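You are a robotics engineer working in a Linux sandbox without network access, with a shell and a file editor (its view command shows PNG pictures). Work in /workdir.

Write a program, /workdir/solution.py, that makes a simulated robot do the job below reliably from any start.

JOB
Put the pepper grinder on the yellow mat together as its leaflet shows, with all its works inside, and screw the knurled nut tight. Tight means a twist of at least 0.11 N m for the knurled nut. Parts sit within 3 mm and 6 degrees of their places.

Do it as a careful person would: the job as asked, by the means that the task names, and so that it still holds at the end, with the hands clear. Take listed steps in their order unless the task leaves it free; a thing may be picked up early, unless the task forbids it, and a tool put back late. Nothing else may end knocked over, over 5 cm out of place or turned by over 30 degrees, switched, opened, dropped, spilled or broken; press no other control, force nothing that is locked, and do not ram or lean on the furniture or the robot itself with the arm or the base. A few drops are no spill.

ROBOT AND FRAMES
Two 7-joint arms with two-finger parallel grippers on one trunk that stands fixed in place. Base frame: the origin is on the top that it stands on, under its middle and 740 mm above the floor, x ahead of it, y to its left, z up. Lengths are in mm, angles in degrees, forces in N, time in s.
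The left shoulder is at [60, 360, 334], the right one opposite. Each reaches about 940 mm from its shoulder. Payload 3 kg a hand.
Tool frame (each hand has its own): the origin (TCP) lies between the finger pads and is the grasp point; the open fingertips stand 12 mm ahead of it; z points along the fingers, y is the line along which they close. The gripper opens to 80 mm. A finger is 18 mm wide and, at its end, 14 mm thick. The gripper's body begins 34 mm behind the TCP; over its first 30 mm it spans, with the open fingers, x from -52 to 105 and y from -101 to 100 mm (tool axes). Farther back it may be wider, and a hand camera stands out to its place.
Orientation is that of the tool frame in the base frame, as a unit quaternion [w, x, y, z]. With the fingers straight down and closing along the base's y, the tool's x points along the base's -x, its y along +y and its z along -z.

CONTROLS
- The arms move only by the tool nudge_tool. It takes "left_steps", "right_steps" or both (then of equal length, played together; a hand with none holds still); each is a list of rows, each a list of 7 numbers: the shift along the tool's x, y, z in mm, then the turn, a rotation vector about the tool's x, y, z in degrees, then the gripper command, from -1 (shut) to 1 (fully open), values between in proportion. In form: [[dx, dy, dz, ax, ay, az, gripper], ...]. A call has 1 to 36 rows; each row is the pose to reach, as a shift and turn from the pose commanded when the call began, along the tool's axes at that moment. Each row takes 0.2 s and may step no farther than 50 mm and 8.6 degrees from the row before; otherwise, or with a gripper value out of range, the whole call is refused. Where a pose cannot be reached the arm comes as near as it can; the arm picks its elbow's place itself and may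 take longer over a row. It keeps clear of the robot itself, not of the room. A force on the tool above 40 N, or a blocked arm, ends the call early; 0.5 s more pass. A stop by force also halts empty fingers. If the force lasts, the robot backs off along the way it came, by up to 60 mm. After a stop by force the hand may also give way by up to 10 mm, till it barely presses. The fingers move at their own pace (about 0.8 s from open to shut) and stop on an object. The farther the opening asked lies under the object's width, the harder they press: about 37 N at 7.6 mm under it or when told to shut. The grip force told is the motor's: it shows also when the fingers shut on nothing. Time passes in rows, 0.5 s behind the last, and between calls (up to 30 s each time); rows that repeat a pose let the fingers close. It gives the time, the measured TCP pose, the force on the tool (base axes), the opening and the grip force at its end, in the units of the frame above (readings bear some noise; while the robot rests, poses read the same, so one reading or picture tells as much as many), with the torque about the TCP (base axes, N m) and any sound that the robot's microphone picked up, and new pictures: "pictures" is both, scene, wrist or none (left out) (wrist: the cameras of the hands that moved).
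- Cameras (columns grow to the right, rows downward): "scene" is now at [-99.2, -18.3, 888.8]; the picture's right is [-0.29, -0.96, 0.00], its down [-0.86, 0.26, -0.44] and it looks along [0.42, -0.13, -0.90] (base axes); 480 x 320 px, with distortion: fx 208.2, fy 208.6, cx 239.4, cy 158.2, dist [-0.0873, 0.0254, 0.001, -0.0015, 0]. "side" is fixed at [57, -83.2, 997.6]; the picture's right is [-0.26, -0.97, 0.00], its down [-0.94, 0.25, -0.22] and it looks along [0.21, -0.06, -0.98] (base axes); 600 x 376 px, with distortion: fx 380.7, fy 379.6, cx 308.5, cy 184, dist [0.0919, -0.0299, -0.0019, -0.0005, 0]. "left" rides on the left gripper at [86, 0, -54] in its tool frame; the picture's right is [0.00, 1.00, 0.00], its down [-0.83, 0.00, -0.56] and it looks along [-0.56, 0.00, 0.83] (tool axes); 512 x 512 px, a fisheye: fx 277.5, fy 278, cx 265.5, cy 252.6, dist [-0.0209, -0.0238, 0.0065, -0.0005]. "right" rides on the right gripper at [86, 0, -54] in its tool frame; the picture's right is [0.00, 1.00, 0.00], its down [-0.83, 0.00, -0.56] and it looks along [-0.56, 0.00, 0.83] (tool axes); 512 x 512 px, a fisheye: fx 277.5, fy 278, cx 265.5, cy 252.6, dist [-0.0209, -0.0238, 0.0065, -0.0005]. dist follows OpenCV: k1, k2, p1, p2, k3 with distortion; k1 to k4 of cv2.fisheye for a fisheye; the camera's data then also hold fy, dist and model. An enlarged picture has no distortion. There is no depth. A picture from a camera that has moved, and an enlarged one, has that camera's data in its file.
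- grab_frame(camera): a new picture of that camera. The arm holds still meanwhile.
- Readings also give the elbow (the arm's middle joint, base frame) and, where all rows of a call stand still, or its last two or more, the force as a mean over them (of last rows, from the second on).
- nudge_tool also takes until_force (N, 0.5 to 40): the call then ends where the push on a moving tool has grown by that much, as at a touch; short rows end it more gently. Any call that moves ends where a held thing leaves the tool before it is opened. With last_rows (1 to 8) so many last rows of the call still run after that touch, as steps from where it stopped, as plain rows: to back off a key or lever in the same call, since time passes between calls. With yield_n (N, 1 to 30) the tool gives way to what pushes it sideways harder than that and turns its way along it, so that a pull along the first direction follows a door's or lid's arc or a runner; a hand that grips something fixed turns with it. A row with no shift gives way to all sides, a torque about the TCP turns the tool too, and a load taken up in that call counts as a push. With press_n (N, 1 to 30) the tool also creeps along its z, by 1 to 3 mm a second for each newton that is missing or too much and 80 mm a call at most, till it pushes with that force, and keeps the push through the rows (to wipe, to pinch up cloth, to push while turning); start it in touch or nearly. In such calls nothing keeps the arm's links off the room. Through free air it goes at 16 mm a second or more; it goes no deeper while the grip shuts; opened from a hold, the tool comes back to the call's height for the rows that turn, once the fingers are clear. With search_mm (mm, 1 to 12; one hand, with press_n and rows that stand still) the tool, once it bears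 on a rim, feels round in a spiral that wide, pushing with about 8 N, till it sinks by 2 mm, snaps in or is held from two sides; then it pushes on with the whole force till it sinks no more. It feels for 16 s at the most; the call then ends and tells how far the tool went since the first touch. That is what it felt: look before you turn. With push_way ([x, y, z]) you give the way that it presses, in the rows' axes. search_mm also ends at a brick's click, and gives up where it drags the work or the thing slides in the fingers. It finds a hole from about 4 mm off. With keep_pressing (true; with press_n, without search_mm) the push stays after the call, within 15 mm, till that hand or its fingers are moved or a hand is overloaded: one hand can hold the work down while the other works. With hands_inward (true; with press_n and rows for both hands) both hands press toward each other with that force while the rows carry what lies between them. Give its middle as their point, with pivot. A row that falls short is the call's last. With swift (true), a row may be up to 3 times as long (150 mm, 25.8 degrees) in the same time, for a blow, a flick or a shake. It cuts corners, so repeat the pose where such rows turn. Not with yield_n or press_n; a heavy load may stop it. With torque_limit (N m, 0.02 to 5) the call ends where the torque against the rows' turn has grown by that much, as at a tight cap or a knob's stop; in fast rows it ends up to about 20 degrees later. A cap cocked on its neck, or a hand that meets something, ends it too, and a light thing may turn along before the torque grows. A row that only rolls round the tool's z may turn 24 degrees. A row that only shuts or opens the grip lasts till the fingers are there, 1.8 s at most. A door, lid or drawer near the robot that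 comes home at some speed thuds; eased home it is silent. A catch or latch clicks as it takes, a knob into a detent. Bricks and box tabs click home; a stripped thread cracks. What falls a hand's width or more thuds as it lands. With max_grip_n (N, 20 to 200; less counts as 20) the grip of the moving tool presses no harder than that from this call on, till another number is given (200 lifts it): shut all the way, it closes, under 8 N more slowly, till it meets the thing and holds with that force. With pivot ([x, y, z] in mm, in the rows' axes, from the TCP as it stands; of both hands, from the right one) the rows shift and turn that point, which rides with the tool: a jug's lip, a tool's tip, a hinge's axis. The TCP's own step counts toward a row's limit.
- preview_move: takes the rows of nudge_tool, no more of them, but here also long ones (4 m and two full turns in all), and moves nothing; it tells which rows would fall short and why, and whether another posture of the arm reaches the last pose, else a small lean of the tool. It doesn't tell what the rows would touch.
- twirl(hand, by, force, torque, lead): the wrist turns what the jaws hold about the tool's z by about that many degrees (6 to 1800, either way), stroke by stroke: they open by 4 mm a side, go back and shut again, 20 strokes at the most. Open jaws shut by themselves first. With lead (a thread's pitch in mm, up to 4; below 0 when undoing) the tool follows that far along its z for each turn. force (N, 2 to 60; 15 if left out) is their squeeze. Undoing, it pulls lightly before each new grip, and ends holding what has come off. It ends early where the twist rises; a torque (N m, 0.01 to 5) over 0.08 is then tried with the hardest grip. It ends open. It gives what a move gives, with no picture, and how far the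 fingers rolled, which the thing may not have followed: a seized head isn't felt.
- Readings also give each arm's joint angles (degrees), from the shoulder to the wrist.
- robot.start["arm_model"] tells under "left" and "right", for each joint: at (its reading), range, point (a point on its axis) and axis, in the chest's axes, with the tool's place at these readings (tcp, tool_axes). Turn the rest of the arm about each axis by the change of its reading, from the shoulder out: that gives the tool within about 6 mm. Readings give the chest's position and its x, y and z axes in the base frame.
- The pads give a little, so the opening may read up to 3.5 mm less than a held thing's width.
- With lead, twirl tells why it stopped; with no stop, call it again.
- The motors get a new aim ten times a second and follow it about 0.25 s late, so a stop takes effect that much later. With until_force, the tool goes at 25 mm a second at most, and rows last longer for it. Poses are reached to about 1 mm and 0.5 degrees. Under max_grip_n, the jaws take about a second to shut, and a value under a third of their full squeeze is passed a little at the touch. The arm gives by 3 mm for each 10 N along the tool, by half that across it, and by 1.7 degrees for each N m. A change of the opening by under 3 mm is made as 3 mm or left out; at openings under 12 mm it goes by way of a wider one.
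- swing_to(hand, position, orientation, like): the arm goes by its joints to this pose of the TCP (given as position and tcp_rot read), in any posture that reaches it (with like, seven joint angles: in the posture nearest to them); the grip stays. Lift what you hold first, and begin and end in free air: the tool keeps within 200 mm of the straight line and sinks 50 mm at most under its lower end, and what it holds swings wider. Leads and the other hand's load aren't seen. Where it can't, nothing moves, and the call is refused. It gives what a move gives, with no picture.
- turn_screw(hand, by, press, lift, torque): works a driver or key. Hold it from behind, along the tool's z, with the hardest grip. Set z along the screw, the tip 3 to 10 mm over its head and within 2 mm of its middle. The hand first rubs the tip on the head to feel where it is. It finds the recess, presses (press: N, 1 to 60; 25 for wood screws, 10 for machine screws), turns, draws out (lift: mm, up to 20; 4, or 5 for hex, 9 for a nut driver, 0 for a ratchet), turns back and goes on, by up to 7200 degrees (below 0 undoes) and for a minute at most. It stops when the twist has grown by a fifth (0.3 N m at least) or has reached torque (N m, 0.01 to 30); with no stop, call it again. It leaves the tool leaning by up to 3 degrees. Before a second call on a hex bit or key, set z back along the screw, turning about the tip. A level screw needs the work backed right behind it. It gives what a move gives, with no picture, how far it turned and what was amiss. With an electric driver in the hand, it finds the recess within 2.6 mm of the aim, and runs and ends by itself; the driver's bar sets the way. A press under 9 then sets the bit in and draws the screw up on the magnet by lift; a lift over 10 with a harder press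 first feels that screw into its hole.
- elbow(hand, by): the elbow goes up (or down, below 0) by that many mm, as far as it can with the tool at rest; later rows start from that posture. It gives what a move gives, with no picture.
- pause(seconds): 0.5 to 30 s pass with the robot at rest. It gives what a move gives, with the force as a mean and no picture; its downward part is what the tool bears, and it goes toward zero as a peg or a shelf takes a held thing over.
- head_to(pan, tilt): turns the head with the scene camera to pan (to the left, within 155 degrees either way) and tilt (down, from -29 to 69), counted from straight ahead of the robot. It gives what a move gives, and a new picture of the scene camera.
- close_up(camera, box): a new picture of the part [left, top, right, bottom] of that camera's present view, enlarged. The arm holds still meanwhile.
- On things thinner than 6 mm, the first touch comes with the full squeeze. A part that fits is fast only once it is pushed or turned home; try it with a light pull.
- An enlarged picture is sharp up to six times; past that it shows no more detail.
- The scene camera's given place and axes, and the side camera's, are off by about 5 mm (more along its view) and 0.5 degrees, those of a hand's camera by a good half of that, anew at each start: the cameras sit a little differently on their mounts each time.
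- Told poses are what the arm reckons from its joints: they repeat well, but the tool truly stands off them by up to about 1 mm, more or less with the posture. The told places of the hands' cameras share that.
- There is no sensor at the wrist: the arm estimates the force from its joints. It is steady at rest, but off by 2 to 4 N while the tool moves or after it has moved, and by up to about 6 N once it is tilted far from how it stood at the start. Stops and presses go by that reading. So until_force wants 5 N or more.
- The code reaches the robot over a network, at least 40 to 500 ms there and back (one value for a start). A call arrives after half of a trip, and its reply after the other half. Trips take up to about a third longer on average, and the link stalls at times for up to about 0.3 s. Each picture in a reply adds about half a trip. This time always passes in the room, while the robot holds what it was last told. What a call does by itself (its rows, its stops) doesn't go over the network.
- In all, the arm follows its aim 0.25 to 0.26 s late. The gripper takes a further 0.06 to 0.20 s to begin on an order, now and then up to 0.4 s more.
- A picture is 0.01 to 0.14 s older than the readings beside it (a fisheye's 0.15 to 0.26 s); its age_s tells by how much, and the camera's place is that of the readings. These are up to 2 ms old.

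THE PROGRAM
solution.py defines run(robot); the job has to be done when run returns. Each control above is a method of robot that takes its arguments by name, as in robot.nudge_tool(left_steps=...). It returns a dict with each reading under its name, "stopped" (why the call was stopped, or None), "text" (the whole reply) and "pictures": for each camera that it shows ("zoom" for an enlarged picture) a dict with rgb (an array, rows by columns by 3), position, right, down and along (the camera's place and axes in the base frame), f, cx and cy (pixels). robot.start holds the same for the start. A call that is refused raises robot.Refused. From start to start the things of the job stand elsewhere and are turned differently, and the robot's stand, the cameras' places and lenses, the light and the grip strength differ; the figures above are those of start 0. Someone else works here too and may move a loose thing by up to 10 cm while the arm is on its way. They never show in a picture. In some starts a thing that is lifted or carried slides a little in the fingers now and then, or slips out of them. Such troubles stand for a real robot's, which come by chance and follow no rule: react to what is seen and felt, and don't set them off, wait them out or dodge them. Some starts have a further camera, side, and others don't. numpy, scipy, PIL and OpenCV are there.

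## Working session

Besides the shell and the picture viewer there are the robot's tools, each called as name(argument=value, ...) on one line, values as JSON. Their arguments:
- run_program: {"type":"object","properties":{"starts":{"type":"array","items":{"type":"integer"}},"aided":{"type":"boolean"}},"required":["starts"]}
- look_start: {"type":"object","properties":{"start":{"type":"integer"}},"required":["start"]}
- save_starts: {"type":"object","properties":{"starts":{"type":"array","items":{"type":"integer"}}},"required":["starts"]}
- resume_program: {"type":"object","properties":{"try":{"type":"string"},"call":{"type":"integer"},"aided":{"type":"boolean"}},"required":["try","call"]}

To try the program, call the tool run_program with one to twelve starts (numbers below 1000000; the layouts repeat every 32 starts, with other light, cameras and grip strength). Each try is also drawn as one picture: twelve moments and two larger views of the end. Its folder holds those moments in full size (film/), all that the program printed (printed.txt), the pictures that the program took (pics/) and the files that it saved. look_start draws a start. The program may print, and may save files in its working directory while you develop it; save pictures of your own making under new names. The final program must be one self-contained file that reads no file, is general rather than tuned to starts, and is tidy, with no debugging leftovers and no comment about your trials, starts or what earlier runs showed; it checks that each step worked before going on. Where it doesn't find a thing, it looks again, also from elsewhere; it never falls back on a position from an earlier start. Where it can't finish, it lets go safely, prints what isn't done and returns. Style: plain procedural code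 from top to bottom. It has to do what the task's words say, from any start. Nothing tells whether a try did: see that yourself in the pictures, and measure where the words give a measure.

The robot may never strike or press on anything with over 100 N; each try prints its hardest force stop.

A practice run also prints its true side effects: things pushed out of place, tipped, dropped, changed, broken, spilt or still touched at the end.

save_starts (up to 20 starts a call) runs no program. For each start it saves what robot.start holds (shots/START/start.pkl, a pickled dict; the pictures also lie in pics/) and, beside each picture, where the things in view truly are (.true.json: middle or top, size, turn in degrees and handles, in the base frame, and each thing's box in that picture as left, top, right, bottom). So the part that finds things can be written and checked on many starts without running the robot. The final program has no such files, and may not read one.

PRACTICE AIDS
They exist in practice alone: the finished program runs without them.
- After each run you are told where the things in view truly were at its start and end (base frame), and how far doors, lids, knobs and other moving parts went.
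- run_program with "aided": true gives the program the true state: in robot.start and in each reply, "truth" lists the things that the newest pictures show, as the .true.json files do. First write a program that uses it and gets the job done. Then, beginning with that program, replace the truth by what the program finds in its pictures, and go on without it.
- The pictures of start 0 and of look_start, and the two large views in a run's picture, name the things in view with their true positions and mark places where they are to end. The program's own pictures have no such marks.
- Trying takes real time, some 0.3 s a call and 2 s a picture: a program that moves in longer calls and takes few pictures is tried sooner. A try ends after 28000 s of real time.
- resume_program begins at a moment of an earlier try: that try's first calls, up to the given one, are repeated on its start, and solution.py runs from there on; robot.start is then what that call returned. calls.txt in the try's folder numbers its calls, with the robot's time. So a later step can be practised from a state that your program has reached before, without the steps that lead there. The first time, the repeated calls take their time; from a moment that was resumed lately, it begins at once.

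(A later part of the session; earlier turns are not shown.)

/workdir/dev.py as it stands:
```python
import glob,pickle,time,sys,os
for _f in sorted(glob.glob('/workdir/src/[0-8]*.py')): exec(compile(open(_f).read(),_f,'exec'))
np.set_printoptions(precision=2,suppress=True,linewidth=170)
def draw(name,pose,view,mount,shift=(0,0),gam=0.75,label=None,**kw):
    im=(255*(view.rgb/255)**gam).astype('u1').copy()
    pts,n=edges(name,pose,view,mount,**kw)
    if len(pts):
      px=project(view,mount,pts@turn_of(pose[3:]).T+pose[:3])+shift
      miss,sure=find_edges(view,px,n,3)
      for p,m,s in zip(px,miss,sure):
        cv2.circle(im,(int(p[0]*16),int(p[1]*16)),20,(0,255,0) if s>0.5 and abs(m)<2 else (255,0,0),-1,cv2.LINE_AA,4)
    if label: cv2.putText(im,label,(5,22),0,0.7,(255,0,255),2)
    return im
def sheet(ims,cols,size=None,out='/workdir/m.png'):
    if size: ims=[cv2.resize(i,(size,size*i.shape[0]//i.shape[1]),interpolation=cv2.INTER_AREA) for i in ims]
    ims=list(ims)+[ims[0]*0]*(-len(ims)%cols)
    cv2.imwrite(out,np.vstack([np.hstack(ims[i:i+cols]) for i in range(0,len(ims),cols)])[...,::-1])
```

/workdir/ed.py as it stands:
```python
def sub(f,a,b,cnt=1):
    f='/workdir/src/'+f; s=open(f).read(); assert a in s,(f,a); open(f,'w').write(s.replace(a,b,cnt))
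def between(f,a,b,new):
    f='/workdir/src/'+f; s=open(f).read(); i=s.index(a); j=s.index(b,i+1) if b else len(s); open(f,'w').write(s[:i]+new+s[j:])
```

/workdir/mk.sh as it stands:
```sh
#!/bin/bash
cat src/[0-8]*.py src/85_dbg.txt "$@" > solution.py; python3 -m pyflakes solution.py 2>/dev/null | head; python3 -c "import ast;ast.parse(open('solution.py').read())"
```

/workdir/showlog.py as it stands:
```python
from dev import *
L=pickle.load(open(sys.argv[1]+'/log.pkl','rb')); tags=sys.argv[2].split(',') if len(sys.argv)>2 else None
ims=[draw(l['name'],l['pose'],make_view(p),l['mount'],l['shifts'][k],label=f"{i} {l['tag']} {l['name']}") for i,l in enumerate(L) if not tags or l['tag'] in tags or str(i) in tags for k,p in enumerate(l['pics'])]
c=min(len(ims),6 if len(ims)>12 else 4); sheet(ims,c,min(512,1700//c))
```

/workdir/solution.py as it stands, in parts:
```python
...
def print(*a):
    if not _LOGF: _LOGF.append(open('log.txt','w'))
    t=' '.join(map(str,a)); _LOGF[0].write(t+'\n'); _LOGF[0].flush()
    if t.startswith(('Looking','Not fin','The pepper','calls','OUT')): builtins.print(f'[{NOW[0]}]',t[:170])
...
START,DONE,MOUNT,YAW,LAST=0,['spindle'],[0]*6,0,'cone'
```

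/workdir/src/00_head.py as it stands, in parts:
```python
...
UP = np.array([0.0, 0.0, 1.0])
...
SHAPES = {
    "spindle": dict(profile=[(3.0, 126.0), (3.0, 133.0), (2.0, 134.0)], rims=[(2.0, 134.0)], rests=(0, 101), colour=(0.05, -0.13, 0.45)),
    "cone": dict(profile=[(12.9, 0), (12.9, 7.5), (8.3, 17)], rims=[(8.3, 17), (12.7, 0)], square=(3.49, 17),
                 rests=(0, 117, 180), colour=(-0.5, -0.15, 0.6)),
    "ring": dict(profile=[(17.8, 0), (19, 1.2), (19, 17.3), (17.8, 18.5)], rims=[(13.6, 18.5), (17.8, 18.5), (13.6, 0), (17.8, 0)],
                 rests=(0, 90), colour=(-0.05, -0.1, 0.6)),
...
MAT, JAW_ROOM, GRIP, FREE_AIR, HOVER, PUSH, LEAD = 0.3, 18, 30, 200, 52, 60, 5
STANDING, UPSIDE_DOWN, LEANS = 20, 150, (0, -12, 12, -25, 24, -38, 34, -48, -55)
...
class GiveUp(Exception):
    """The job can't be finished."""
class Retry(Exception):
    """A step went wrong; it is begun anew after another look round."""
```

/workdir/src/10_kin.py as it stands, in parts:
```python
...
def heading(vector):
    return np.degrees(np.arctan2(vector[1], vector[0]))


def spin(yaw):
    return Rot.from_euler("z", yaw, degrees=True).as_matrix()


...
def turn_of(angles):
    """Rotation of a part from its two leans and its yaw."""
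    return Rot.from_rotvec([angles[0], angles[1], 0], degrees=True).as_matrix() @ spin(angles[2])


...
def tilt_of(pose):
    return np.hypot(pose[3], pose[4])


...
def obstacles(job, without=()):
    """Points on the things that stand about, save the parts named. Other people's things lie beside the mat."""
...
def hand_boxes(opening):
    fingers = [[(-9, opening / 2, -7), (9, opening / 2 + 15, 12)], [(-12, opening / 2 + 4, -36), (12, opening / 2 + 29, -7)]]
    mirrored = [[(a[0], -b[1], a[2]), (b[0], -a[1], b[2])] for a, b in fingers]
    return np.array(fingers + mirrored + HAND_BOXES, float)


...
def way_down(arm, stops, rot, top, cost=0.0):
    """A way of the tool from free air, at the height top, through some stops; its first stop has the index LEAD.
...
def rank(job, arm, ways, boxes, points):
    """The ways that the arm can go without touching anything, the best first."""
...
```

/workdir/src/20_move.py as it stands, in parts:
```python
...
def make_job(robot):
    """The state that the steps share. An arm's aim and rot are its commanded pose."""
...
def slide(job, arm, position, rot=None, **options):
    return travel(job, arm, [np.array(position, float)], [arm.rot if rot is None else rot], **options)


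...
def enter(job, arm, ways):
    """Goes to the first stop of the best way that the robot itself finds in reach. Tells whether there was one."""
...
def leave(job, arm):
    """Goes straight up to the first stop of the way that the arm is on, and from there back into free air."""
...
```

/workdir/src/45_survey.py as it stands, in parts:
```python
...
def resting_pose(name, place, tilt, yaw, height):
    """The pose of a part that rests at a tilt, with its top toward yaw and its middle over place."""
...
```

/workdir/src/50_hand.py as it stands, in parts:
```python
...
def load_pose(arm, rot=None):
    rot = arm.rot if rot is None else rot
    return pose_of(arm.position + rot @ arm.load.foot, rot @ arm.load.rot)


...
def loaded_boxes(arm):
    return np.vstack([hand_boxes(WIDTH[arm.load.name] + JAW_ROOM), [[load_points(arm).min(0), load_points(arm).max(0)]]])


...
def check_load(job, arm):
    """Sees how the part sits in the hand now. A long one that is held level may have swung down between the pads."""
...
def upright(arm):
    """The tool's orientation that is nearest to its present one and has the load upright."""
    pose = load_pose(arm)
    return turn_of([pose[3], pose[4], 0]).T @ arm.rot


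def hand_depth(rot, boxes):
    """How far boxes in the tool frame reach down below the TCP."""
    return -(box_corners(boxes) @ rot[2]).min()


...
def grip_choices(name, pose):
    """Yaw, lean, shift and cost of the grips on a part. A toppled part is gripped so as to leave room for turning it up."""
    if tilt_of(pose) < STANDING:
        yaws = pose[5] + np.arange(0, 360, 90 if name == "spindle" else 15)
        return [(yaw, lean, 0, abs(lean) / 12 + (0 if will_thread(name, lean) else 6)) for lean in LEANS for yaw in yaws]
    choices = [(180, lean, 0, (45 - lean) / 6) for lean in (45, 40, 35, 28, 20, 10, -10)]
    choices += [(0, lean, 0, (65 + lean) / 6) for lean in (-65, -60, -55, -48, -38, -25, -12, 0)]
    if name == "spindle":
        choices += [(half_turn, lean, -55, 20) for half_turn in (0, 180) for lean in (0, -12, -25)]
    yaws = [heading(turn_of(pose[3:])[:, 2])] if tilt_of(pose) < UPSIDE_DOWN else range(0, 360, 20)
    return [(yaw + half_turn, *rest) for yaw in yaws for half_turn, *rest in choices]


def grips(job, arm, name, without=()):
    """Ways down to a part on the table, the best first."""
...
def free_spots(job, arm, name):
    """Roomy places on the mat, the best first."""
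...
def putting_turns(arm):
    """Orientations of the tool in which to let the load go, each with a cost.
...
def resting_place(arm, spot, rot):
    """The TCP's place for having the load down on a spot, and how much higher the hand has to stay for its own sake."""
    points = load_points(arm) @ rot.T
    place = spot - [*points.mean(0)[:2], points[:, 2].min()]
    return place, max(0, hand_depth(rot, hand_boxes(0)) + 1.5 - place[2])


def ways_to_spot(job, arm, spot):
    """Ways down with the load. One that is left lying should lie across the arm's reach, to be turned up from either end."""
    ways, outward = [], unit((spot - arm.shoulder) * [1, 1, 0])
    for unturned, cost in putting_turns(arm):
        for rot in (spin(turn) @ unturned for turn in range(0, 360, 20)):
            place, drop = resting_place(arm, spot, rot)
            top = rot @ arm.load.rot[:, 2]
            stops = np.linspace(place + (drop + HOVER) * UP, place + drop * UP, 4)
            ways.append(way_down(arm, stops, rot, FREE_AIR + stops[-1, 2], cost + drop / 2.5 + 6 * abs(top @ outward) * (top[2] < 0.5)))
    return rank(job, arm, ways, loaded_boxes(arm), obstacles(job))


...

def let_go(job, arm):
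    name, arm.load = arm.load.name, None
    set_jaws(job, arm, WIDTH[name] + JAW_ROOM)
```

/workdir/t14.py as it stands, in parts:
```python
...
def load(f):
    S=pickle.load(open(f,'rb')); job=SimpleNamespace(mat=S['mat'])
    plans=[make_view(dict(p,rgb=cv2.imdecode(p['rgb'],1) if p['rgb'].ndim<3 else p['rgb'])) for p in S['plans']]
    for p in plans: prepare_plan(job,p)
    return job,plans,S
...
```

resume_program(try="039_start0", call=42, aided=true)

```text
start 0: the program ran to its end; ended at 429 s after 204 calls; force stops 0; side effects: none; picture: runs/040_start0/film.png
truly, at the start (base frame, mm): grinder spindle middle [178.0, -190.0, 67.0], turned 105.0 degrees; grinding cone middle [228.0, -273.0, 9.0], turned 104.0 degrees; grinding ring middle [443.0, -158.0, 9.0], turned -150.0 degrees; grinder spring middle [385.0, -106.0, 10.0], turned 152.0 degrees; grinder body middle [341.0, -32.0, 43.0], turned 149.0 degrees; guide bush middle [261.0, -79.0, 6.0], turned 43.0 degrees; grinder head middle [326.0, -175.0, 18.0], turned -63.0 degrees; knurled nut middle [331.0, -341.0, 9.0], turned -138.0 degrees; leaflet middle [627.0, -195.0, 133.0], turned -94.0 degrees; cheese slate middle [425.0, 95.0, 7.0], turned -90.0 degrees; goat cheese box middle [425.0, 180.0, 14.0], turned -80.0 degrees; cheese safe roof middle [290.0, 132.0, 16.0], turned -90.0 degrees; leaflet middle [634.0, 295.0, 133.0], turned -90.0 degrees
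truly, at the end (base frame, mm): grinder spindle middle [427.0, -282.0, 67.0], turned 80.0 degrees; grinding cone middle [427.0, -281.0, 15.0], turned 171.0 degrees; grinding ring middle [443.0, -158.0, 9.0], turned -150.0 degrees; grinder spring middle [385.0, -106.0, 10.0], turned 152.0 degrees; grinder body middle [379.0, -9.0, 43.0], turned 141.0 degrees; guide bush middle [261.0, -79.0, 6.0], turned 43.0 degrees; grinder head middle [326.0, -175.0, 18.0], turned -63.0 degrees; knurled nut middle [331.0, -341.0, 9.0], turned -138.0 degrees; leaflet middle [627.0, -195.0, 133.0], turned -94.0 degrees; gauze panel middle [346.0, 450.0, 48.0], turned -90.0 degrees; gauze panel middle [388.0, 450.0, 48.0], turned -90.0 degrees; gauze panel middle [304.0, 450.0, 48.0], turned -90.0 degrees; gauze panel middle [262.0, 450.0, 48.0], turned -90.0 degrees; cheese safe frame middle [328.0, 295.0, 57.0], turned -90.0 degrees; panel holder middle [325.0, 450.0, 9.0], turned -90.0 degrees; thumb nut middle [219.0, 330.0, 8.0], turned -90.0 degrees
[47] Looking round again: the toppled spindle has been turned.
[90] Looking round again: the toppled spindle has been turned.
[133] Looking round again: the toppled spindle has been turned.
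[202] The pepper grinder is put together and its nut is tight.
[204] calls 204 cpu 121.201386076
```

```bash
cd /workdir && grep -v -e 'stops so far' -e 'DBG found' -e REFUSED -e 'survey [0-9]' runs/040_start0/log.txt | cut -c1-200 | head -36; python3 showlog.py runs/040_start0 0,1,2,3,4,5,6,7,8
```

```text
  survey spindle [ 297.9  -133.23   28.62  -98.63   21.75   77.57] [0.73 0.62] T [313. -69.  15.  34. 101.]
  [31] enter #0 of 5 lean -12  cost 23.8 gap 8 [307.83 -88.18  19.66] [ 47.   9.   1. 154. -13.  28. -18.]
  [32] fit 0 take spindle [ 297.72 -134.75   28.56  -98.55   22.1    77.36] d [-0.18 -1.52 -0.06  0.08  0.36 -0.21] found [0.51] T [313. -69.  15.  34. 101.]
  [38] fit 1 check_load spindle [ 297.52 -131.52  229.06  -98.01   21.69   77.55] d [ 0.51  1.82 -0.    0.54 -0.41  0.19] found [0.62] T [312. -67. 215.  81. 100.]
  [41] enter #0 of 12 lean -13  cost 29.6 gap 16 [ 430.07 -293.91   20.05] [  9.   8.  -0. 156. -41.  20. -52.]
  [42] fit 2 check_load spindle [ 437.51 -336.8    81.59  -98.81  -17.28   99.9 ] d [-0.47  0.45 -0.24  1.04  0.24 -0.08] found [0.56] T [ 426. -273.   67.  102.  101.]
  [44] >> nudge_tool ["stopped in row 5 (right hand): the force on the tool changed by as much as was asked; the commanded pose now lies on the row's line, as far along as the tool got"]
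Looking round again: the toppled spindle has been turned.
  survey spindle [ 437.12 -337.07   28.61  -99.63  -16.59   99.46] [0.69 0.62] T [ 426. -274.   15.  129.  101.]
  [74] enter #0 of 14 lean -25  cost 7.6 gap 18 [ 420.67 -238.3    16.68] [ 36.  11. -12. 151. -45.  32. -34.]
  [75] fit 3 take spindle [ 436.14 -336.98   28.6   -99.75  -15.84   99.02] d [-0.98  0.08 -0.01 -0.12  0.75 -0.43] found [0.73] T [ 426. -274.   15.  129.  101.]
  [81] fit 4 check_load spindle [ 436.38 -336.87  225.39  -96.94  -16.61   99.86] d [ 0.8   0.17 -3.01  2.81 -0.76  0.83] found [0.7] T [ 426. -274.  213.   98.   98.]
  [84] enter #0 of 7 lean -28  cost 32.3 gap 18 [ 420.26 -321.54   16.32] [ -6.   8.   8. 156.  72.  27.  33.]
  [85] fit 5 check_load spindle [ 436.47 -223.85   80.19   98.37  -16.45  -99.29] d [-0.32  0.31 -1.71 -1.52  0.69  0.29] found [0.67] T [ 426. -287.   66.  -99.  101.]
Looking round again: the toppled spindle has been turned.
  survey spindle [ 437.3  -221.3    28.61   99.73  -15.96  -99.09] [0.54 0.5 ] T [ 426. -287.   15. -100.  101.]
  [117] enter #0 of 16 lean 28  cost 4.8 gap 17 [ 421.48 -320.17   16.82] [  -5.    8.    8.  156.   72.   28. -147.]
  [118] fit 6 take spindle [ 437.11 -220.7    28.64   99.59  -16.84  -99.6 ] d [-0.2   0.61  0.02 -0.15 -0.89 -0.51] found [0.78] T [ 426. -287.   15. -100.  101.]
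  [124] fit 7 check_load spindle [ 437.   -220.83  228.67   98.99  -15.52  -98.78] d [-0.95  0.23  0.33 -0.6   1.32  0.82] found [0.54] T [ 427. -287.  215. -100.  100.]
  [127] enter #0 of 66 lean -70  cost 1.2 gap 25 [ 429.6  -269.15  102.57] [ 27.  22.   8. 129. -43.  93. -19.]
  [128] fit 8 check_load spindle [ 428.24 -273.54   52.89   -0.05    0.4   -99.59] d [-0.94 -2.34 -0.07 -2.24  0.61  0.31] found [0.5] T [ 428. -279.  121.   80.    3.]
  [130] >> nudge_tool ["stopped in row 5 (right hand): the force on the tool changed by as much as was asked; the commanded pose now lies on the row's line, as far along as the tool got"]
Looking round again: the toppled spindle has been turned.
  survey spindle [ 427.34 -281.43    0.29    0.     -0.     -1.76] [0.69 0.69] T [ 427. -282.   67.   80.    0.]
  [160] enter #0 of 5 lean -0  cost 0.0 gap 25 [ 458.34 -335.12  185.29] [  4. -10.  -1. 155.  -0.  35.  64.]
  [165] enter #0 of 5 lean -0  cost 0.0 gap 25 [ 474.83 -241.57  185.29] [ 18.  -5.  -2. 150.   0.  36. -24.]
  [170] enter #0 of 5 lean -0  cost 0.3 gap 25 [ 379.84 -241.57  185.29] [  23.  -21.   -3.  166.   -2.   35. -118.]
  [171] fit 9 calibrate spindle [ 426.62 -281.47    0.29    0.     -0.     -9.14] d [-0.72 -0.05  0.    0.   -0.   -7.38] found [0.75 0.84 0.81] T [ 427. -282.   67.   80.    0.]
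DBG mount [-0.14 -1.73  0.68 -0.06 -0.04  0.01]
  [175] enter #0 of 26 lean -38 arc cost 3.7 gap 25 [ 227.88 -272.68   17.29] [ 24.   1.   0. 168.   7.  49.   2.]
  [176] fit 10 take cone [ 226.81 -271.87    0.31    0.     -0.     14.22] d [-1.07  0.81  0.01  0.   -0.   14.17] found [0.38] T [ 228. -273.    9.  104.    0.]
  [182] fit 11 check_load cone [ 344.6  -210.94  224.28   17.73  -32.7    14.73] d [-0.27  0.82  0.19  0.62  0.26  0.51] found [0.42] T [ 341. -214.  231.  107.   37.]
  [185] enter #0 of 4 lean -38  cost 0.4 gap 25 [ 427.26 -281.91   61.83] [ 29.   5.  -2. 140. -34.  64. -31.]
  [189] fit 12 look_at_spindle spindle [ 426.12 -281.72    0.1     0.07    0.12   -9.32] d [-0.5  -0.24 -0.2   0.07  0.12  0.58] found [0.72 0.82] T [ 427. -282.   67.   80.    0.]
  [190] fit 13 check_load cone [ 415.13 -248.07  148.73    0.06   -0.24   80.13] d [ 0.17 -0.11 -0.13  0.06 -0.24  0.02] found [0.39] T [ 416. -248.  157.  170.    1.]
DBG insert (0, 0, 0) depth 89.4719891369906 of 89.29999988370948 [-3.9 -1.4  1. ]
```

View /workdir/m.png

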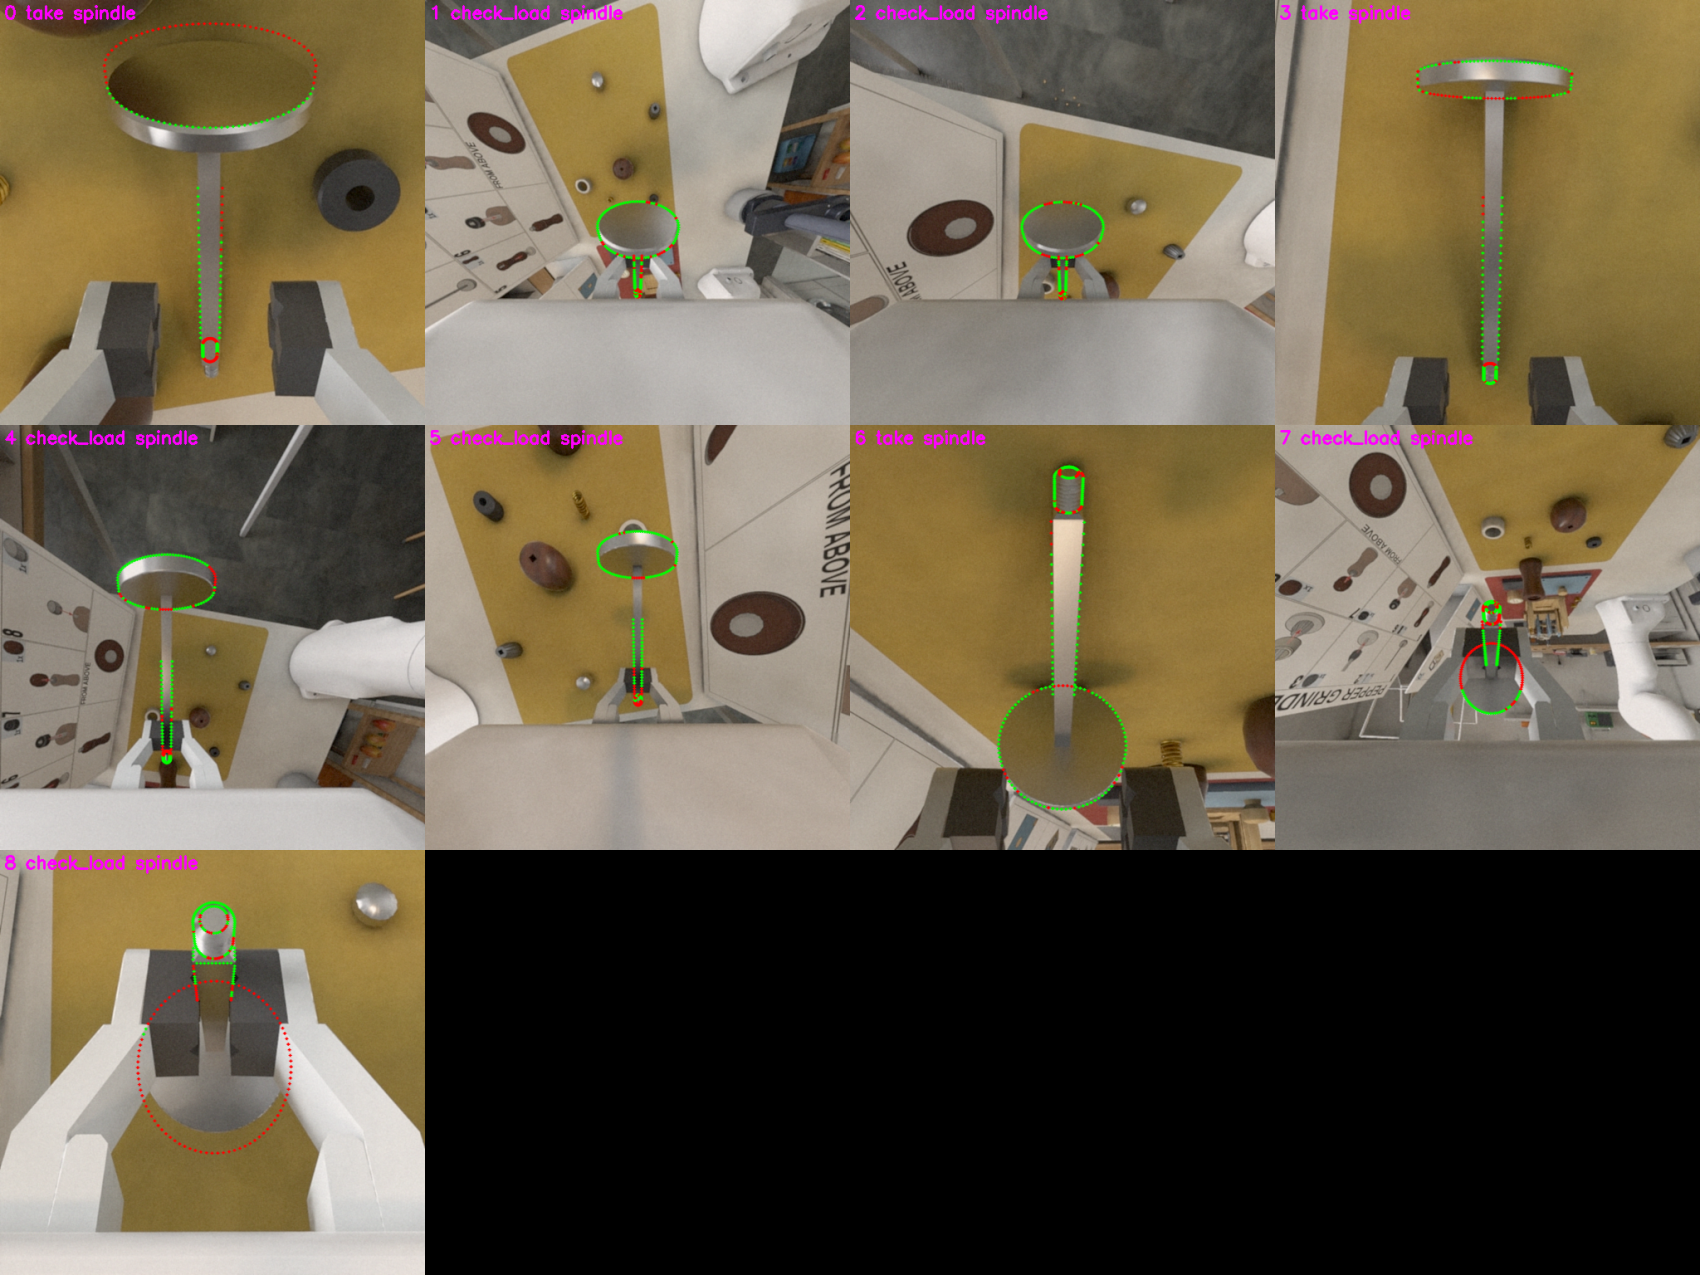

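```bash
cd /workdir && python3 - <<'E'
from ed import *
sub('50_hand.py','(45 - lean) / 6)','((45 - lean) / 14) ** 2)')
sub('50_hand.py','(65 + lean) / 6)','((65 + lean) / 14) ** 2)')
sub('50_hand.py','lean, -55, 20)','lean, -55, 24)')
between('50_hand.py','def ways_to_spot','def let_go','''def next_grip_cost(job, arm, spot, yaw, tilt):
    """How awkward the load will be to take again if it is left on a spot, at this tilt and with its top toward yaw."""
    name = arm.load.name
    if name == "spindle" and tilt == 0:
        return 0
    job.places[name] = resting_pose(name, spot, tilt, yaw, 0)
    costs = [way.cost for way in grips(job, arm, name)]
    del job.places[name]
    return min(costs + [30])


def ways_to_spot(job, arm, spot, cost):
    """Ways down to a spot with the load; their cost includes that of the grip that comes next."""
    ways, outlook, rests = [], {}, np.array(SHAPES[arm.load.name]["rests"])
    for unturned, turn_cost in putting_turns(arm):
        for rot in (spin(turn) @ unturned for turn in range(0, 360, 20)):
            place, drop = resting_place(arm, spot, rot)
            stops = np.linspace(place + (drop + HOVER) * UP, place + drop * UP, 4)
            ways.append(way_down(arm, stops, rot, FREE_AIR + stops[-1, 2], cost + turn_cost + drop / 2.5))
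    ways = rank(job, arm, ways, loaded_boxes(arm), obstacles(job))[:50]
    for way in ways:
        pose = load_pose(arm, way.rots[-1])
        tilt = rests[np.abs(rests - tilt_of(pose)).argmin()]
        rest = (10 * round(heading(turn_of(pose[3:])[:, 2]) / 10) if tilt % 180 else 0, tilt)
        if rest not in outlook:
            outlook[rest] = next_grip_cost(job, arm, spot, *rest)
        way.spot, way.cost = spot, way.cost + outlook[rest]
    return ways


def set_down(job, arm):
    """Puts the part in the hand on a free spot of the mat."""
    name, spots = arm.load.name, free_spots(job, arm, arm.load.name)[:12]
    for first in range(0, len(spots), 3):
        ways = [way for k, spot in enumerate(spots[first:first + 3]) for way in ways_to_spot(job, arm, spot, 1.5 * k)]
        if not enter(job, arm, sorted(ways, key=lambda way: way.cost)):
            continue
        check_load(job, arm)
        rot = upright(arm) if arm.load.tilt < STANDING else arm.rot
        place, drop = resting_place(arm, arm.way.spot, rot)
        if slide(job, arm, place + (drop + 8) * UP, rot, step=10, until_force=8):
            lowest = max(place[2] - 2, hand_depth(rot, hand_boxes(0)) + 1)
            slide(job, arm, [*place[:2], lowest], step=2, until_force=6)
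        if arm.position[2] < place[2] + drop + 4:
            job.places[name], was_standing = load_pose(arm) * [1, 1, 0, 0, 0, 1] + [0, 0, MAT, 0, 0, 0], arm.load.tilt < STANDING
            let_go(job, arm)
            leave(job, arm)
            if not was_standing:
                raise Retry(f"the toppled {name} has been turned")
            return
    raise GiveUp(f"there is no room to set the {name} down")


''')
E
./mk.sh src/95_x.txt
```

```text
(no output)
```

run_program(starts=[9,14,7], aided=true)

```text
start 9: the program ran to its end; ended at 1261 s after 655 calls; force stops 0; side effects: none; picture: runs/041_start9/film.png
truly, at the start (base frame, mm): grinder spindle middle [281.0, -245.0, 67.0], turned -147.0 degrees; grinding cone middle [327.0, -159.0, 9.0], turned 154.0 degrees; grinding ring middle [481.0, -283.0, 9.0], turned 30.0 degrees; grinder spring middle [267.0, -145.0, 10.0], turned -165.0 degrees; grinder body middle [320.0, -84.0, 43.0], turned -100.0 degrees; guide bush middle [279.0, -315.0, 6.0], turned 97.0 degrees; grinder head middle [397.0, -250.0, 18.0], turned 55.0 degrees; knurled nut middle [256.0, -61.0, 9.0], turned -135.0 degrees; leaflet middle [637.0, -197.0, 133.0], turned -92.0 degrees; cheese slate middle [425.0, 95.0, 7.0], turned -90.0 degrees; goat cheese box middle [425.0, 180.0, 14.0], turned -80.0 degrees
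truly, at the end (base frame, mm): grinder spindle middle [243.0, -40.0, 67.0], turned 72.0 degrees; grinding cone middle [243.0, -41.0, 15.0], turned -17.0 degrees; grinding ring middle [243.0, -41.0, 15.0], turned -151.0 degrees; grinder spring middle [243.0, -41.0, 33.0], turned -26.0 degrees; grinder body middle [243.0, -40.0, 49.0], turned -85.0 degrees; guide bush middle [243.0, -40.0, 92.0], turned 163.0 degrees; grinder head middle [243.0, -40.0, 110.0], turned -110.0 degrees; knurled nut middle [243.0, -40.0, 136.0], turned 172.0 degrees; cheese safe roof middle [290.0, 132.0, 16.0], turned -90.0 degrees; gauze panel middle [346.0, 450.0, 48.0], turned -90.0 degrees; gauze panel middle [388.0, 450.0, 48.0], turned -90.0 degrees; gauze panel middle [304.0, 450.0, 48.0], turned -90.0 degrees; gauze panel middle [262.0, 450.0, 48.0], turned -90.0 degrees; cheese slate middle [425.0, 95.0, 7.0], turned -90.0 degrees; cheese safe frame middle [328.0, 295.0, 57.0], turned -90.0 degrees; thumb nut middle [219.0, 260.0, 8.0], turned -90.0 degrees
[149] OUT toppled {'bush': 0, 'head': 0, 'cone': 0, 'ring': 0, 'spindle': 0, 'spring': 0, 'nut': 0, 'body': 92}
[187] Looking round again: the cone is not where it was.
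[339] Looking round again: the toppled body has been turned.
[646] The pepper grinder is put together and its nut is tight.
[649] calls 649 cpu 109.675987223

start 14: the program ran to its end; ended at 1131 s after 629 calls; force stops 0; side effects: none; picture: runs/041_start14/film.png
truly, at the start (base frame, mm): grinder spindle middle [467.0, -200.0, 67.0], turned -18.0 degrees; grinding cone middle [362.0, -141.0, 9.0], turned 144.0 degrees; grinding ring middle [279.0, -173.0, 9.0], turned 59.0 degrees; grinder spring middle [285.0, -269.0, 10.0], turned 138.0 degrees; grinder body middle [465.0, -74.0, 43.0], turned 87.0 degrees; guide bush middle [337.0, -89.0, 6.0], turned 99.0 degrees; grinder head middle [369.0, -308.0, 18.0], turned -91.0 degrees; knurled nut middle [365.0, -371.0, 9.0], turned -119.0 degrees; leaflet middle [640.0, -197.0, 133.0], turned -90.0 degrees; cheese slate middle [425.0, 95.0, 7.0], turned -90.0 degrees; goat cheese box middle [425.0, 180.0, 14.0], turned -80.0 degrees
truly, at the end (base frame, mm): grinder spindle middle [465.0, -202.0, 67.0], turned 177.0 degrees; grinding cone middle [464.0, -203.0, 15.0], turned -93.0 degrees; grinding ring middle [463.0, -202.0, 15.0], turned 5.0 degrees; grinder spring middle [464.0, -202.0, 33.0], turned 115.0 degrees; grinder body middle [464.0, -202.0, 49.0], turned -99.0 degrees; guide bush middle [464.0, -202.0, 93.0], turned 21.0 degrees; grinder head middle [464.0, -202.0, 110.0], turned -95.0 degrees; knurled nut middle [465.0, -202.0, 136.0], turned 0.0 degrees; leaflet middle [640.0, -197.0, 133.0], turned -90.0 degrees; gauze panel middle [346.0, 450.0, 48.0], turned -90.0 degrees; gauze panel middle [388.0, 450.0, 48.0], turned -90.0 degrees; gauze panel middle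 [304.0, 450.0, 48.0], turned -90.0 degrees; cheese slate middle [425.0, 95.0, 7.0], turned -90.0 degrees; gauze panel middle [262.0, 450.0, 48.0], turned -90.0 degrees; cheese safe frame middle [328.0, 295.0, 57.0], turned -90.0 degrees; panel holder middle [325.0, 450.0, 9.0], turned -90.0 degrees
[145] OUT toppled {'bush': 0, 'nut': 0, 'body': 0, 'cone': 0, 'head': 0, 'spindle': 0, 'ring': 90, 'spring': 90}
[210] Looking round again: the toppled ring has been turned.
[285] Looking round again: the toppled spring has been turned.
[623] The pepper grinder is put together and its nut is tight.
[626] calls 626 cpu 89.933887234

start 7: the program ran to its end; ended at 1449 s after 692 calls; force stops 0; side effects: none; picture: runs/041_start7/film.png
truly, at the start (base frame, mm): grinder spindle middle [453.0, -83.0, 67.0], turned 13.0 degrees; grinding cone middle [444.0, -256.0, 9.0], turned 20.0 degrees; grinding ring middle [307.0, -205.0, 9.0], turned 77.0 degrees; grinder spring middle [436.0, -139.0, 10.0], turned -94.0 degrees; grinder body middle [302.0, -63.0, 43.0], turned -77.0 degrees; guide bush middle [188.0, -63.0, 6.0], turned -174.0 degrees; grinder head middle [236.0, -217.0, 18.0], turned -17.0 degrees; knurled nut middle [386.0, -292.0, 9.0], turned -175.0 degrees; leaflet middle [634.0, 295.0, 133.0], turned -90.0 degrees; leaflet middle [638.0, -161.0, 133.0], turned -90.0 degrees; cheese slate middle [425.0, 95.0, 7.0], turned -90.0 degrees; goat cheese box middle [425.0, 180.0, 14.0], turned -80.0 degrees; leaflet middle [951.0, 105.0, 133.0], turned 90.0 degrees; cheese safe roof middle [290.0, 132.0, 16.0], turned -90.0 degrees; cheese safe frame middle [328.0, 295.0, 57.0], turned -90.0 degrees
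truly, at the end (base frame, mm): grinder spindle middle [405.0, -75.0, 67.0], turned -134.0 degrees; grinding cone middle [405.0, -74.0, 15.0], turned 45.0 degrees; grinding ring middle [405.0, -74.0, 15.0], turned -48.0 degrees; grinder spring middle [405.0, -74.0, 33.0], turned 134.0 degrees; grinder body middle [406.0, -74.0, 49.0], turned 35.0 degrees; guide bush middle [406.0, -74.0, 92.0], turned 54.0 degrees; grinder head middle [405.0, -75.0, 110.0], turned -140.0 degrees; knurled nut middle [405.0, -75.0, 136.0], turned 131.0 degrees; cheese slate middle [425.0, 95.0, 7.0], turned -90.0 degrees; cheese safe roof middle [290.0, 132.0, 16.0], turned -90.0 degrees; leaflet middle [638.0, -161.0, 133.0], turned -90.0 degrees; goat cheese box middle [425.0, 180.0, 14.0], turned -80.0 degrees; gauze panel middle [346.0, 450.0, 48.0], turned -90.0 degrees; gauze panel middle [388.0, 450.0, 48.0], turned -90.0 degrees; gauze panel middle [304.0, 450.0, 48.0], turned -90.0 degrees; gauze panel middle [262.0, 450.0, 48.0], turned -90.0 degrees
[142] OUT toppled {'bush': 0, 'spring': 0, 'nut': 0, 'cone': 0, 'ring': 0, 'spindle': 0, 'body': 92, 'head': 95}
[270] Looking round again: the toppled body has been turned.
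[391] Looking round again: the toppled head has been turned.
[687] The pepper grinder is put together and its nut is tight.
[690] calls 690 cpu 140.155098343
```

```bash
cd /workdir; grep -H 'DBG mount' runs/037_start{0,8,13}/log.txt; grep -h -e Looking -e 'Not fin' runs/037_start13/printed.txt runs/037_start2/printed.txt runs/037_start8/printed.txt; sed -n '180,190p' runs/037_start8/calls.txt; python3 - <<'E'
s=open('/workdir/src/94_head.txt').read()
s=s.replace("def make_job(robot):\n","def make_job(robot):\n    global START,DONE,MOUNT,LAST\n    ys={t['name']:t['centre'] for t in robot.start.get('truth',[])}; print('OUT',robot.start['time_s'])\n    START,DONE,MOUNT,LAST=min(CASES,key=lambda c:abs(c[0]-robot.start['time_s']))[1:]\n").replace("job.spindle_yaw=YAW","job.spindle_yaw=0")
open('/workdir/src/94_head.txt','w').write(s)
E
for x in "0 210" "2 42" "13 368" "8 188"; do set -- $x; grep "^$2 " runs/037_start$1/calls.txt; done
```

```text
runs/037_start0/log.txt:DBG mount [-0.12 -1.77  0.67 -0.06 -0.03 -0.01]
runs/037_start0/log.txt:DBG mount [-0.16 -1.98  1.1  -0.06  0.   -0.1 ]
runs/037_start8/log.txt:DBG mount [-0.5   1.1   3.11 -0.04  0.    0.04]
runs/037_start13/log.txt:DBG mount [-2.54 -0.71  2.09  0.16 -0.02  0.06]
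[84] Looking round again: the ring slipped out of the fingers.
[263] Looking round again: the head slipped out of the fingers.
[297] Looking round again: the head slipped out of the fingers.
[366] Looking round again: the nut slipped out of the fingers.
[410] Looking round again: the toppled nut has been turned.
[453] Looking round again: the toppled nut has been turned.
[488] Looking round again: the nut slipped out of the fingers.
[531] Looking round again: the toppled nut has been turned.
[568] Looking round again: the nut slipped out of the fingers.
[612] Looking round again: the toppled nut has been turned.
[655] Looking round again: the toppled nut has been turned.
[698] Looking round again: the toppled nut has been turned.
[741] Looking round again: the toppled nut has been turned.
[741] Not finished: the nut keeps going astray. Not fitted: nut.
[41] Looking round again: the spindle slipped out of the fingers.
[65] Not finished: the spindle is out of reach. Not fitted: cone, ring, spring, body, bush, head, nut.
[188] Not finished: the bush is out of reach. Not fitted: bush, head, nut.
180 320.2 s nudge_tool
181 322.0 s nudge_tool
182 327.2 s swing_to
183 327.4 s preview_move
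184 330.1 s nudge_tool
185 330.9 s nudge_tool
186 331.1 s close_up
187 331.7 s close_up
188 333.5 s nudge_tool
210 345.1 s nudge_tool
42 54.0 s nudge_tool
368 539.2 s nudge_tool
188 333.5 s nudge_tool
```

```bash
cd /workdir && cat > /tmp/p.txt <<'E'
A=list(SHAPES)
CASES=[(345,0,A[:4],[-0.16,-1.98,1.1,-0.06,0,-0.1],'body'),(54,2,A[:1],[0]*6,'cone'),(539,13,A[:7],[-2.54,-0.71,2.09,0.16,-0.02,0.06],'nut'),(333,8,A[:5],[-0.5,1.1,3.11,-0.04,0,0.04],'bush')]
E
./mk.sh src/94_head.txt /tmp/p.txt
```

```text
(no output)
```

resume_program(try="037_start0", call=210, aided=true)

```text
start 0: the program ran to its end; ended at 694 s after 213 calls; force stops 0; side effects: none; picture: runs/042_start0/film.png
truly, at the start (base frame, mm): grinder spindle middle [178.0, -190.0, 67.0], turned 105.0 degrees; grinding cone middle [228.0, -273.0, 9.0], turned 104.0 degrees; grinding ring middle [443.0, -158.0, 9.0], turned -150.0 degrees; grinder spring middle [385.0, -106.0, 10.0], turned 152.0 degrees; grinder body middle [341.0, -32.0, 43.0], turned 149.0 degrees; guide bush middle [261.0, -79.0, 6.0], turned 43.0 degrees; grinder head middle [326.0, -175.0, 18.0], turned -63.0 degrees; knurled nut middle [331.0, -341.0, 9.0], turned -138.0 degrees; leaflet middle [627.0, -195.0, 133.0], turned -94.0 degrees; cheese slate middle [425.0, 95.0, 7.0], turned -90.0 degrees; goat cheese box middle [425.0, 180.0, 14.0], turned -80.0 degrees; cheese safe roof middle [290.0, 132.0, 16.0], turned -90.0 degrees; leaflet middle [634.0, 295.0, 133.0], turned -90.0 degrees
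truly, at the end (base frame, mm): grinder spindle middle [427.0, -274.0, 67.0], turned 20.0 degrees; grinding cone middle [427.0, -275.0, 15.0], turned 109.0 degrees; grinding ring middle [428.0, -275.0, 15.0], turned -109.0 degrees; grinder spring middle [427.0, -274.0, 33.0], turned -170.0 degrees; grinder body middle [428.0, -275.0, 49.0], turned -95.0 degrees; guide bush middle [261.0, -79.0, 6.0], turned 43.0 degrees; grinder head middle [320.0, -190.0, 18.0], turned -61.0 degrees; knurled nut middle [331.0, -341.0, 9.0], turned -138.0 degrees; leaflet middle [627.0, -195.0, 133.0], turned -94.0 degrees; gauze panel middle [346.0, 450.0, 48.0], turned -90.0 degrees; gauze panel middle [388.0, 450.0, 48.0], turned -90.0 degrees; gauze panel middle [304.0, 450.0, 48.0], turned -90.0 degrees; gauze panel middle [262.0, 450.0, 48.0], turned -90.0 degrees; cheese safe frame middle [328.0, 295.0, 57.0], turned -90.0 degrees; panel holder middle [325.0, 450.0, 9.0], turned -90.0 degrees; thumb nut middle [219.0, 330.0, 8.0], turned -90.0 degrees
[0] OUT 345.1
[34] Looking round again: the body had to be pushed aside.
[71] Looking round again: the body slipped out of the fingers.
[114] Looking round again: the toppled body has been turned.
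[157] Looking round again: the toppled body has been turned.
[211] The pepper grinder is put together and its nut is tight.
[213] calls 213 cpu 94.222599701
```

resume_program(try="037_start2", call=42, aided=true)

```text
start 2: the program ran to its end; ended at 816 s after 366 calls; force stops 0; side effects: none; picture: runs/043_start2/film.png
truly, at the start (base frame, mm): grinder spindle middle [257.0, -257.0, 67.0], turned 83.0 degrees; grinding cone middle [374.0, -383.0, 9.0], turned 131.0 degrees; grinding ring middle [421.0, -452.0, 9.0], turned 75.0 degrees; grinder spring middle [288.0, -135.0, 10.0], turned -5.0 degrees; grinder body middle [452.0, -348.0, 43.0], turned -88.0 degrees; guide bush middle [356.0, -279.0, 6.0], turned 93.0 degrees; grinder head middle [249.0, -429.0, 18.0], turned -42.0 degrees; knurled nut middle [373.0, -219.0, 9.0], turned 7.0 degrees; leaflet middle [634.0, 195.0, 133.0], turned -90.0 degrees; leaflet middle [637.0, -288.0, 133.0], turned -91.0 degrees; cheese slate middle [425.0, -5.0, 7.0], turned -90.0 degrees; goat cheese box middle [425.0, 80.0, 14.0], turned -80.0 degrees; leaflet middle [951.0, 5.0, 133.0], turned 90.0 degrees; cheese safe roof middle [290.0, 32.0, 16.0], turned -90.0 degrees
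truly, at the end (base frame, mm): 
[0] OUT 54.0
[34] Looking round again: the head had to be pushed aside.
[66] Looking round again: the head had to be pushed aside.
[98] Looking round again: the bush had to be pushed aside.
[130] Looking round again: the head had to be pushed aside.
[164] Looking round again: the cone had to be pushed aside.
[196] Looking round again: the spindle had to be pushed aside.
[228] Looking round again: the spindle had to be pushed aside.
[265] Looking round again: the nut slipped out of the fingers.
[365] Not finished: the spindle can't be brought to the mat.
[366] calls 366 cpu 379.443102285
```

```bash
cd /workdir; grep -v -e 'stops so far' -e 'DBG found' -e REFUSED -e 'survey [0-9]' -e ' fit ' runs/043_start2/log.txt | cut -c1-190 | head -70; python3 - <<'E'
from dev import *
ims=[]
for k in (1,3,5,6,7,8,9):
    try: S=pickle.load(open(f'runs/043_start2/survey{k}.pkl','rb'))
    except: continue
    im=cv2.imdecode(S['plans'][0]['rgb'],1); im=(255*(im/255)**0.7).astype('u1')[100:1100,200:1400].copy(); cv2.putText(im,str(k),(20,80),0,3,(255,0,255),5); ims.append(im)
sheet(ims,4,420)
E
```

```text
OUT 54.0
  survey spindle [ 255.35 -307.86   28.61   96.07  -31.17 -107.98] [0.54 0.64] T [ 235. -370.   15. -169.  101.]
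  [28] enter: none of 0
  [28] enter: none of 0
  [31] enter #0 of 4 lean -52 arc cost -5.0 gap 6 [ 252.28 -429.12   23.68] [-49.   6.  -2. 165.  18.  60.   3.]
  [33] !! truth moved head [ 249. -429.   18.  -42.    0.] -> [ 288. -413.   18.  -36.    0.]
Looking round again: the head had to be pushed aside.
  survey spindle [ 255.28 -307.76   28.61   96.06  -31.2  -107.99] [0.68 0.51] T [ 235. -370.   15. -169.  101.]
  [60] enter: none of 0
  [60] enter: none of 0
  [63] enter #0 of 6 lean -20 arc cost -0.1 gap 16 [ 287.03 -418.1    23.55] [ -9.  -4.  10. 171.   8.  33.   3.]
  [65] !! truth moved head [ 288. -413.   18.  -36.    0.] -> [ 278. -456.   18.  -44.    0.]
Looking round again: the head had to be pushed aside.
  survey spindle [ 255.51 -307.89   28.61   96.11  -31.06 -107.91] [0.55 0.66] T [ 235. -370.   15. -169.  101.]
  [92] enter: none of 0
  [92] enter: none of 0
  [95] enter #0 of 8 lean -20 arc cost -2.4 gap 23 [ 387.72 -278.18   17.35] [ 24.  -0.  -5. 169. -48.  26. -25.]
  [97] !! truth moved bush [ 356. -279.    6.   93.    0.] -> [ 414. -277.    6.  101.    0.]
Looking round again: the bush had to be pushed aside.
  survey spindle [ 255.45 -308.39   28.61   96.05  -31.24 -108.02] [0.55 0.6 ] T [ 235. -370.   15. -169.  101.]
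  [124] enter: none of 0
  [124] enter: none of 0
  [127] enter #0 of 19 lean -52 arc cost -6.6 gap 18 [ 282.61 -458.22   23.68] [-46.   6.  -8. 165.  33.  60.   5.]
  [129] !! truth moved head [ 278. -456.   18.  -44.    0.] -> [ 322. -455.   18.  -42.    0.]
Looking round again: the head had to be pushed aside.
  survey spindle [ 255.12 -307.84   28.62   96.    -31.39 -108.11] [0.6  0.47] T [ 235. -370.   15. -169.  101.]
  [156] enter: none of 0
  [158] >> preview_move ["right hand would fall short: row 6, 7 (row 6: the arm would meet the robot's body; short by 15.0 mm and 0.0 degrees; another posture of the arm reache"]
  [158] enter: none of 1
  [158] enter: none of 0
  [161] enter #0 of 3 lean -20 arc cost 7.8 gap 5 [ 391.76 -354.29   18.75] [ -5.   2.  -2. 166.  80.  19.  36.]
  [163] !! truth moved cone [ 374. -383.    9.  131.    0.] -> [ 401. -338.    9.  138.    0.]
  [163] >> nudge_tool ["stopped in row 21 (right hand): the force on the tool changed by as much as was asked; the commanded pose now lies on the row's line, as far along as the tool got"]
Looking round again: the cone had to be pushed aside.
  survey spindle [ 255.53 -307.96   28.61   96.11  -31.04 -107.9 ] [0.53 0.65] T [ 235. -370.   15. -169.  101.]
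  [190] enter: none of 0
  [193] enter #0 of 1 lean -52 arc cost -3.7 gap 13 [ 243.33 -347.48   24.68] [-124.  -25.  105.  167.   43.   72.  -17.]
  [195] !! truth moved spindle [ 235. -370.   15. -169.  101.] -> [ 257. -356.   15. -148.  100.]
Looking round again: the spindle had to be pushed aside.
  survey spindle [ 277.16 -292.84   28.62   96.47  -29.92 -107.23] [0.55 0.68] T [ 257. -356.   15. -148.  100.]
  [222] enter: none of 0
  [225] enter #0 of 2 lean -52 arc cost -0.8 gap 9 [ 270.02 -328.65   24.69] [-23.   5.  -0. 167.  24.  59.   4.]
  [227] !! truth moved spindle [ 257. -356.   15. -148.  100.] -> [ 287. -338.   15. -137.  100.]
Looking round again: the spindle had to be pushed aside.
  survey spindle [ 293.36 -272.21   28.61  100.5   -10.07  -95.72] [0.72 0.52] T [ 287. -338.   15. -137.  100.]
  [254] enter: none of 0
  [257] enter #0 of 103 lean -0  cost 2.0 gap 21 [ 373.84 -217.76   15.3 ] [ 65.   8. -34. 164.  24.  11.   8.]
  [265] >> swing_to ['heard: thud', 'stopped (right hand): the held thing left the tool; the commanded pose is now the measured one']
Looking round again: the nut slipped out of the fingers.
  survey spindle [ 293.   -272.17   28.62  100.52   -9.81  -95.57] [0.32 0.64] T [ 287. -338.   15. -137.  100.]
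  [289] enter: none of 0
  [292] enter #0 of 184 lean -0  cost 0.0 gap 25 [ 454.36 -347.62   85.31] [   2.   -3.   -0.  157.   -0.   26. -133.]
  [302] enter #0 of 54 lean -0  cost 0.0 gap 24 [ 433.59 -210.71   83.35] [ 21.  -2.   1. 156.  -2.  27.  48.]
  [305] >> nudge_tool ["stopped in row 5 (right hand): the force on the tool changed by as much as was asked; the commanded pose now lies on the row's line, as far along as the tool got"]
  [308] enter: none of 0
  [311] enter #0 of 196 lean -0  cost 0.0 gap 25 [ 433.19 -211.54   85.3 ] [  23.   -2.   -2.  156.   -0.   26. -133.]
  [321] enter #0 of 54 lean -0  cost 0.0 gap 25 [ 432.58 -212.28   84.15] [  23.   -2.   -1.  156.   -0.   26. -133.]
  [324] >> nudge_tool ["stopped in row 5 (right hand): the force on the tool changed by as much as was asked; the commanded pose now lies on the row's line, as far along as the tool got"]
  [327] enter: none of 0
  [330] enter #0 of 196 lean -0  cost 0.0 gap 25 [ 433.25 -211.79   85.3 ] [  23.   -2.   -1.  156.   -0.   26. -132.]
  [340] enter #0 of 54 lean -0  cost 0.0 gap 25 [ 433.23 -211.02   83.73] [ 22.  -2.   0. 156.  -0.  26.  48.]
  [343] >> nudge_tool ["stopped in row 5 (right hand): the force on the tool changed by as much as was asked; the commanded pose now lies on the row's line, as far along as the tool got"]
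  [346] enter: none of 0
  [349] enter #0 of 196 lean -0  cost 0.0 gap 25 [ 433.19 -211.96   85.3 ] [  24.   -2.   -3.  156.   -0.   26. -132.]
  [359] enter #0 of 54 lean -0  cost 0.0 gap 25 [ 432.4  -211.88   84.28] [  24.   -2.   -3.  156.   -0.   26. -132.]
  [362] >> nudge_tool ["stopped in row 5 (right hand): the force on the tool changed by as much as was asked; the commanded pose now lies on the row's line, as far along as the tool got"]
Not finished: the spindle can't be brought to the mat.
calls 366 cpu 379.443102285
```

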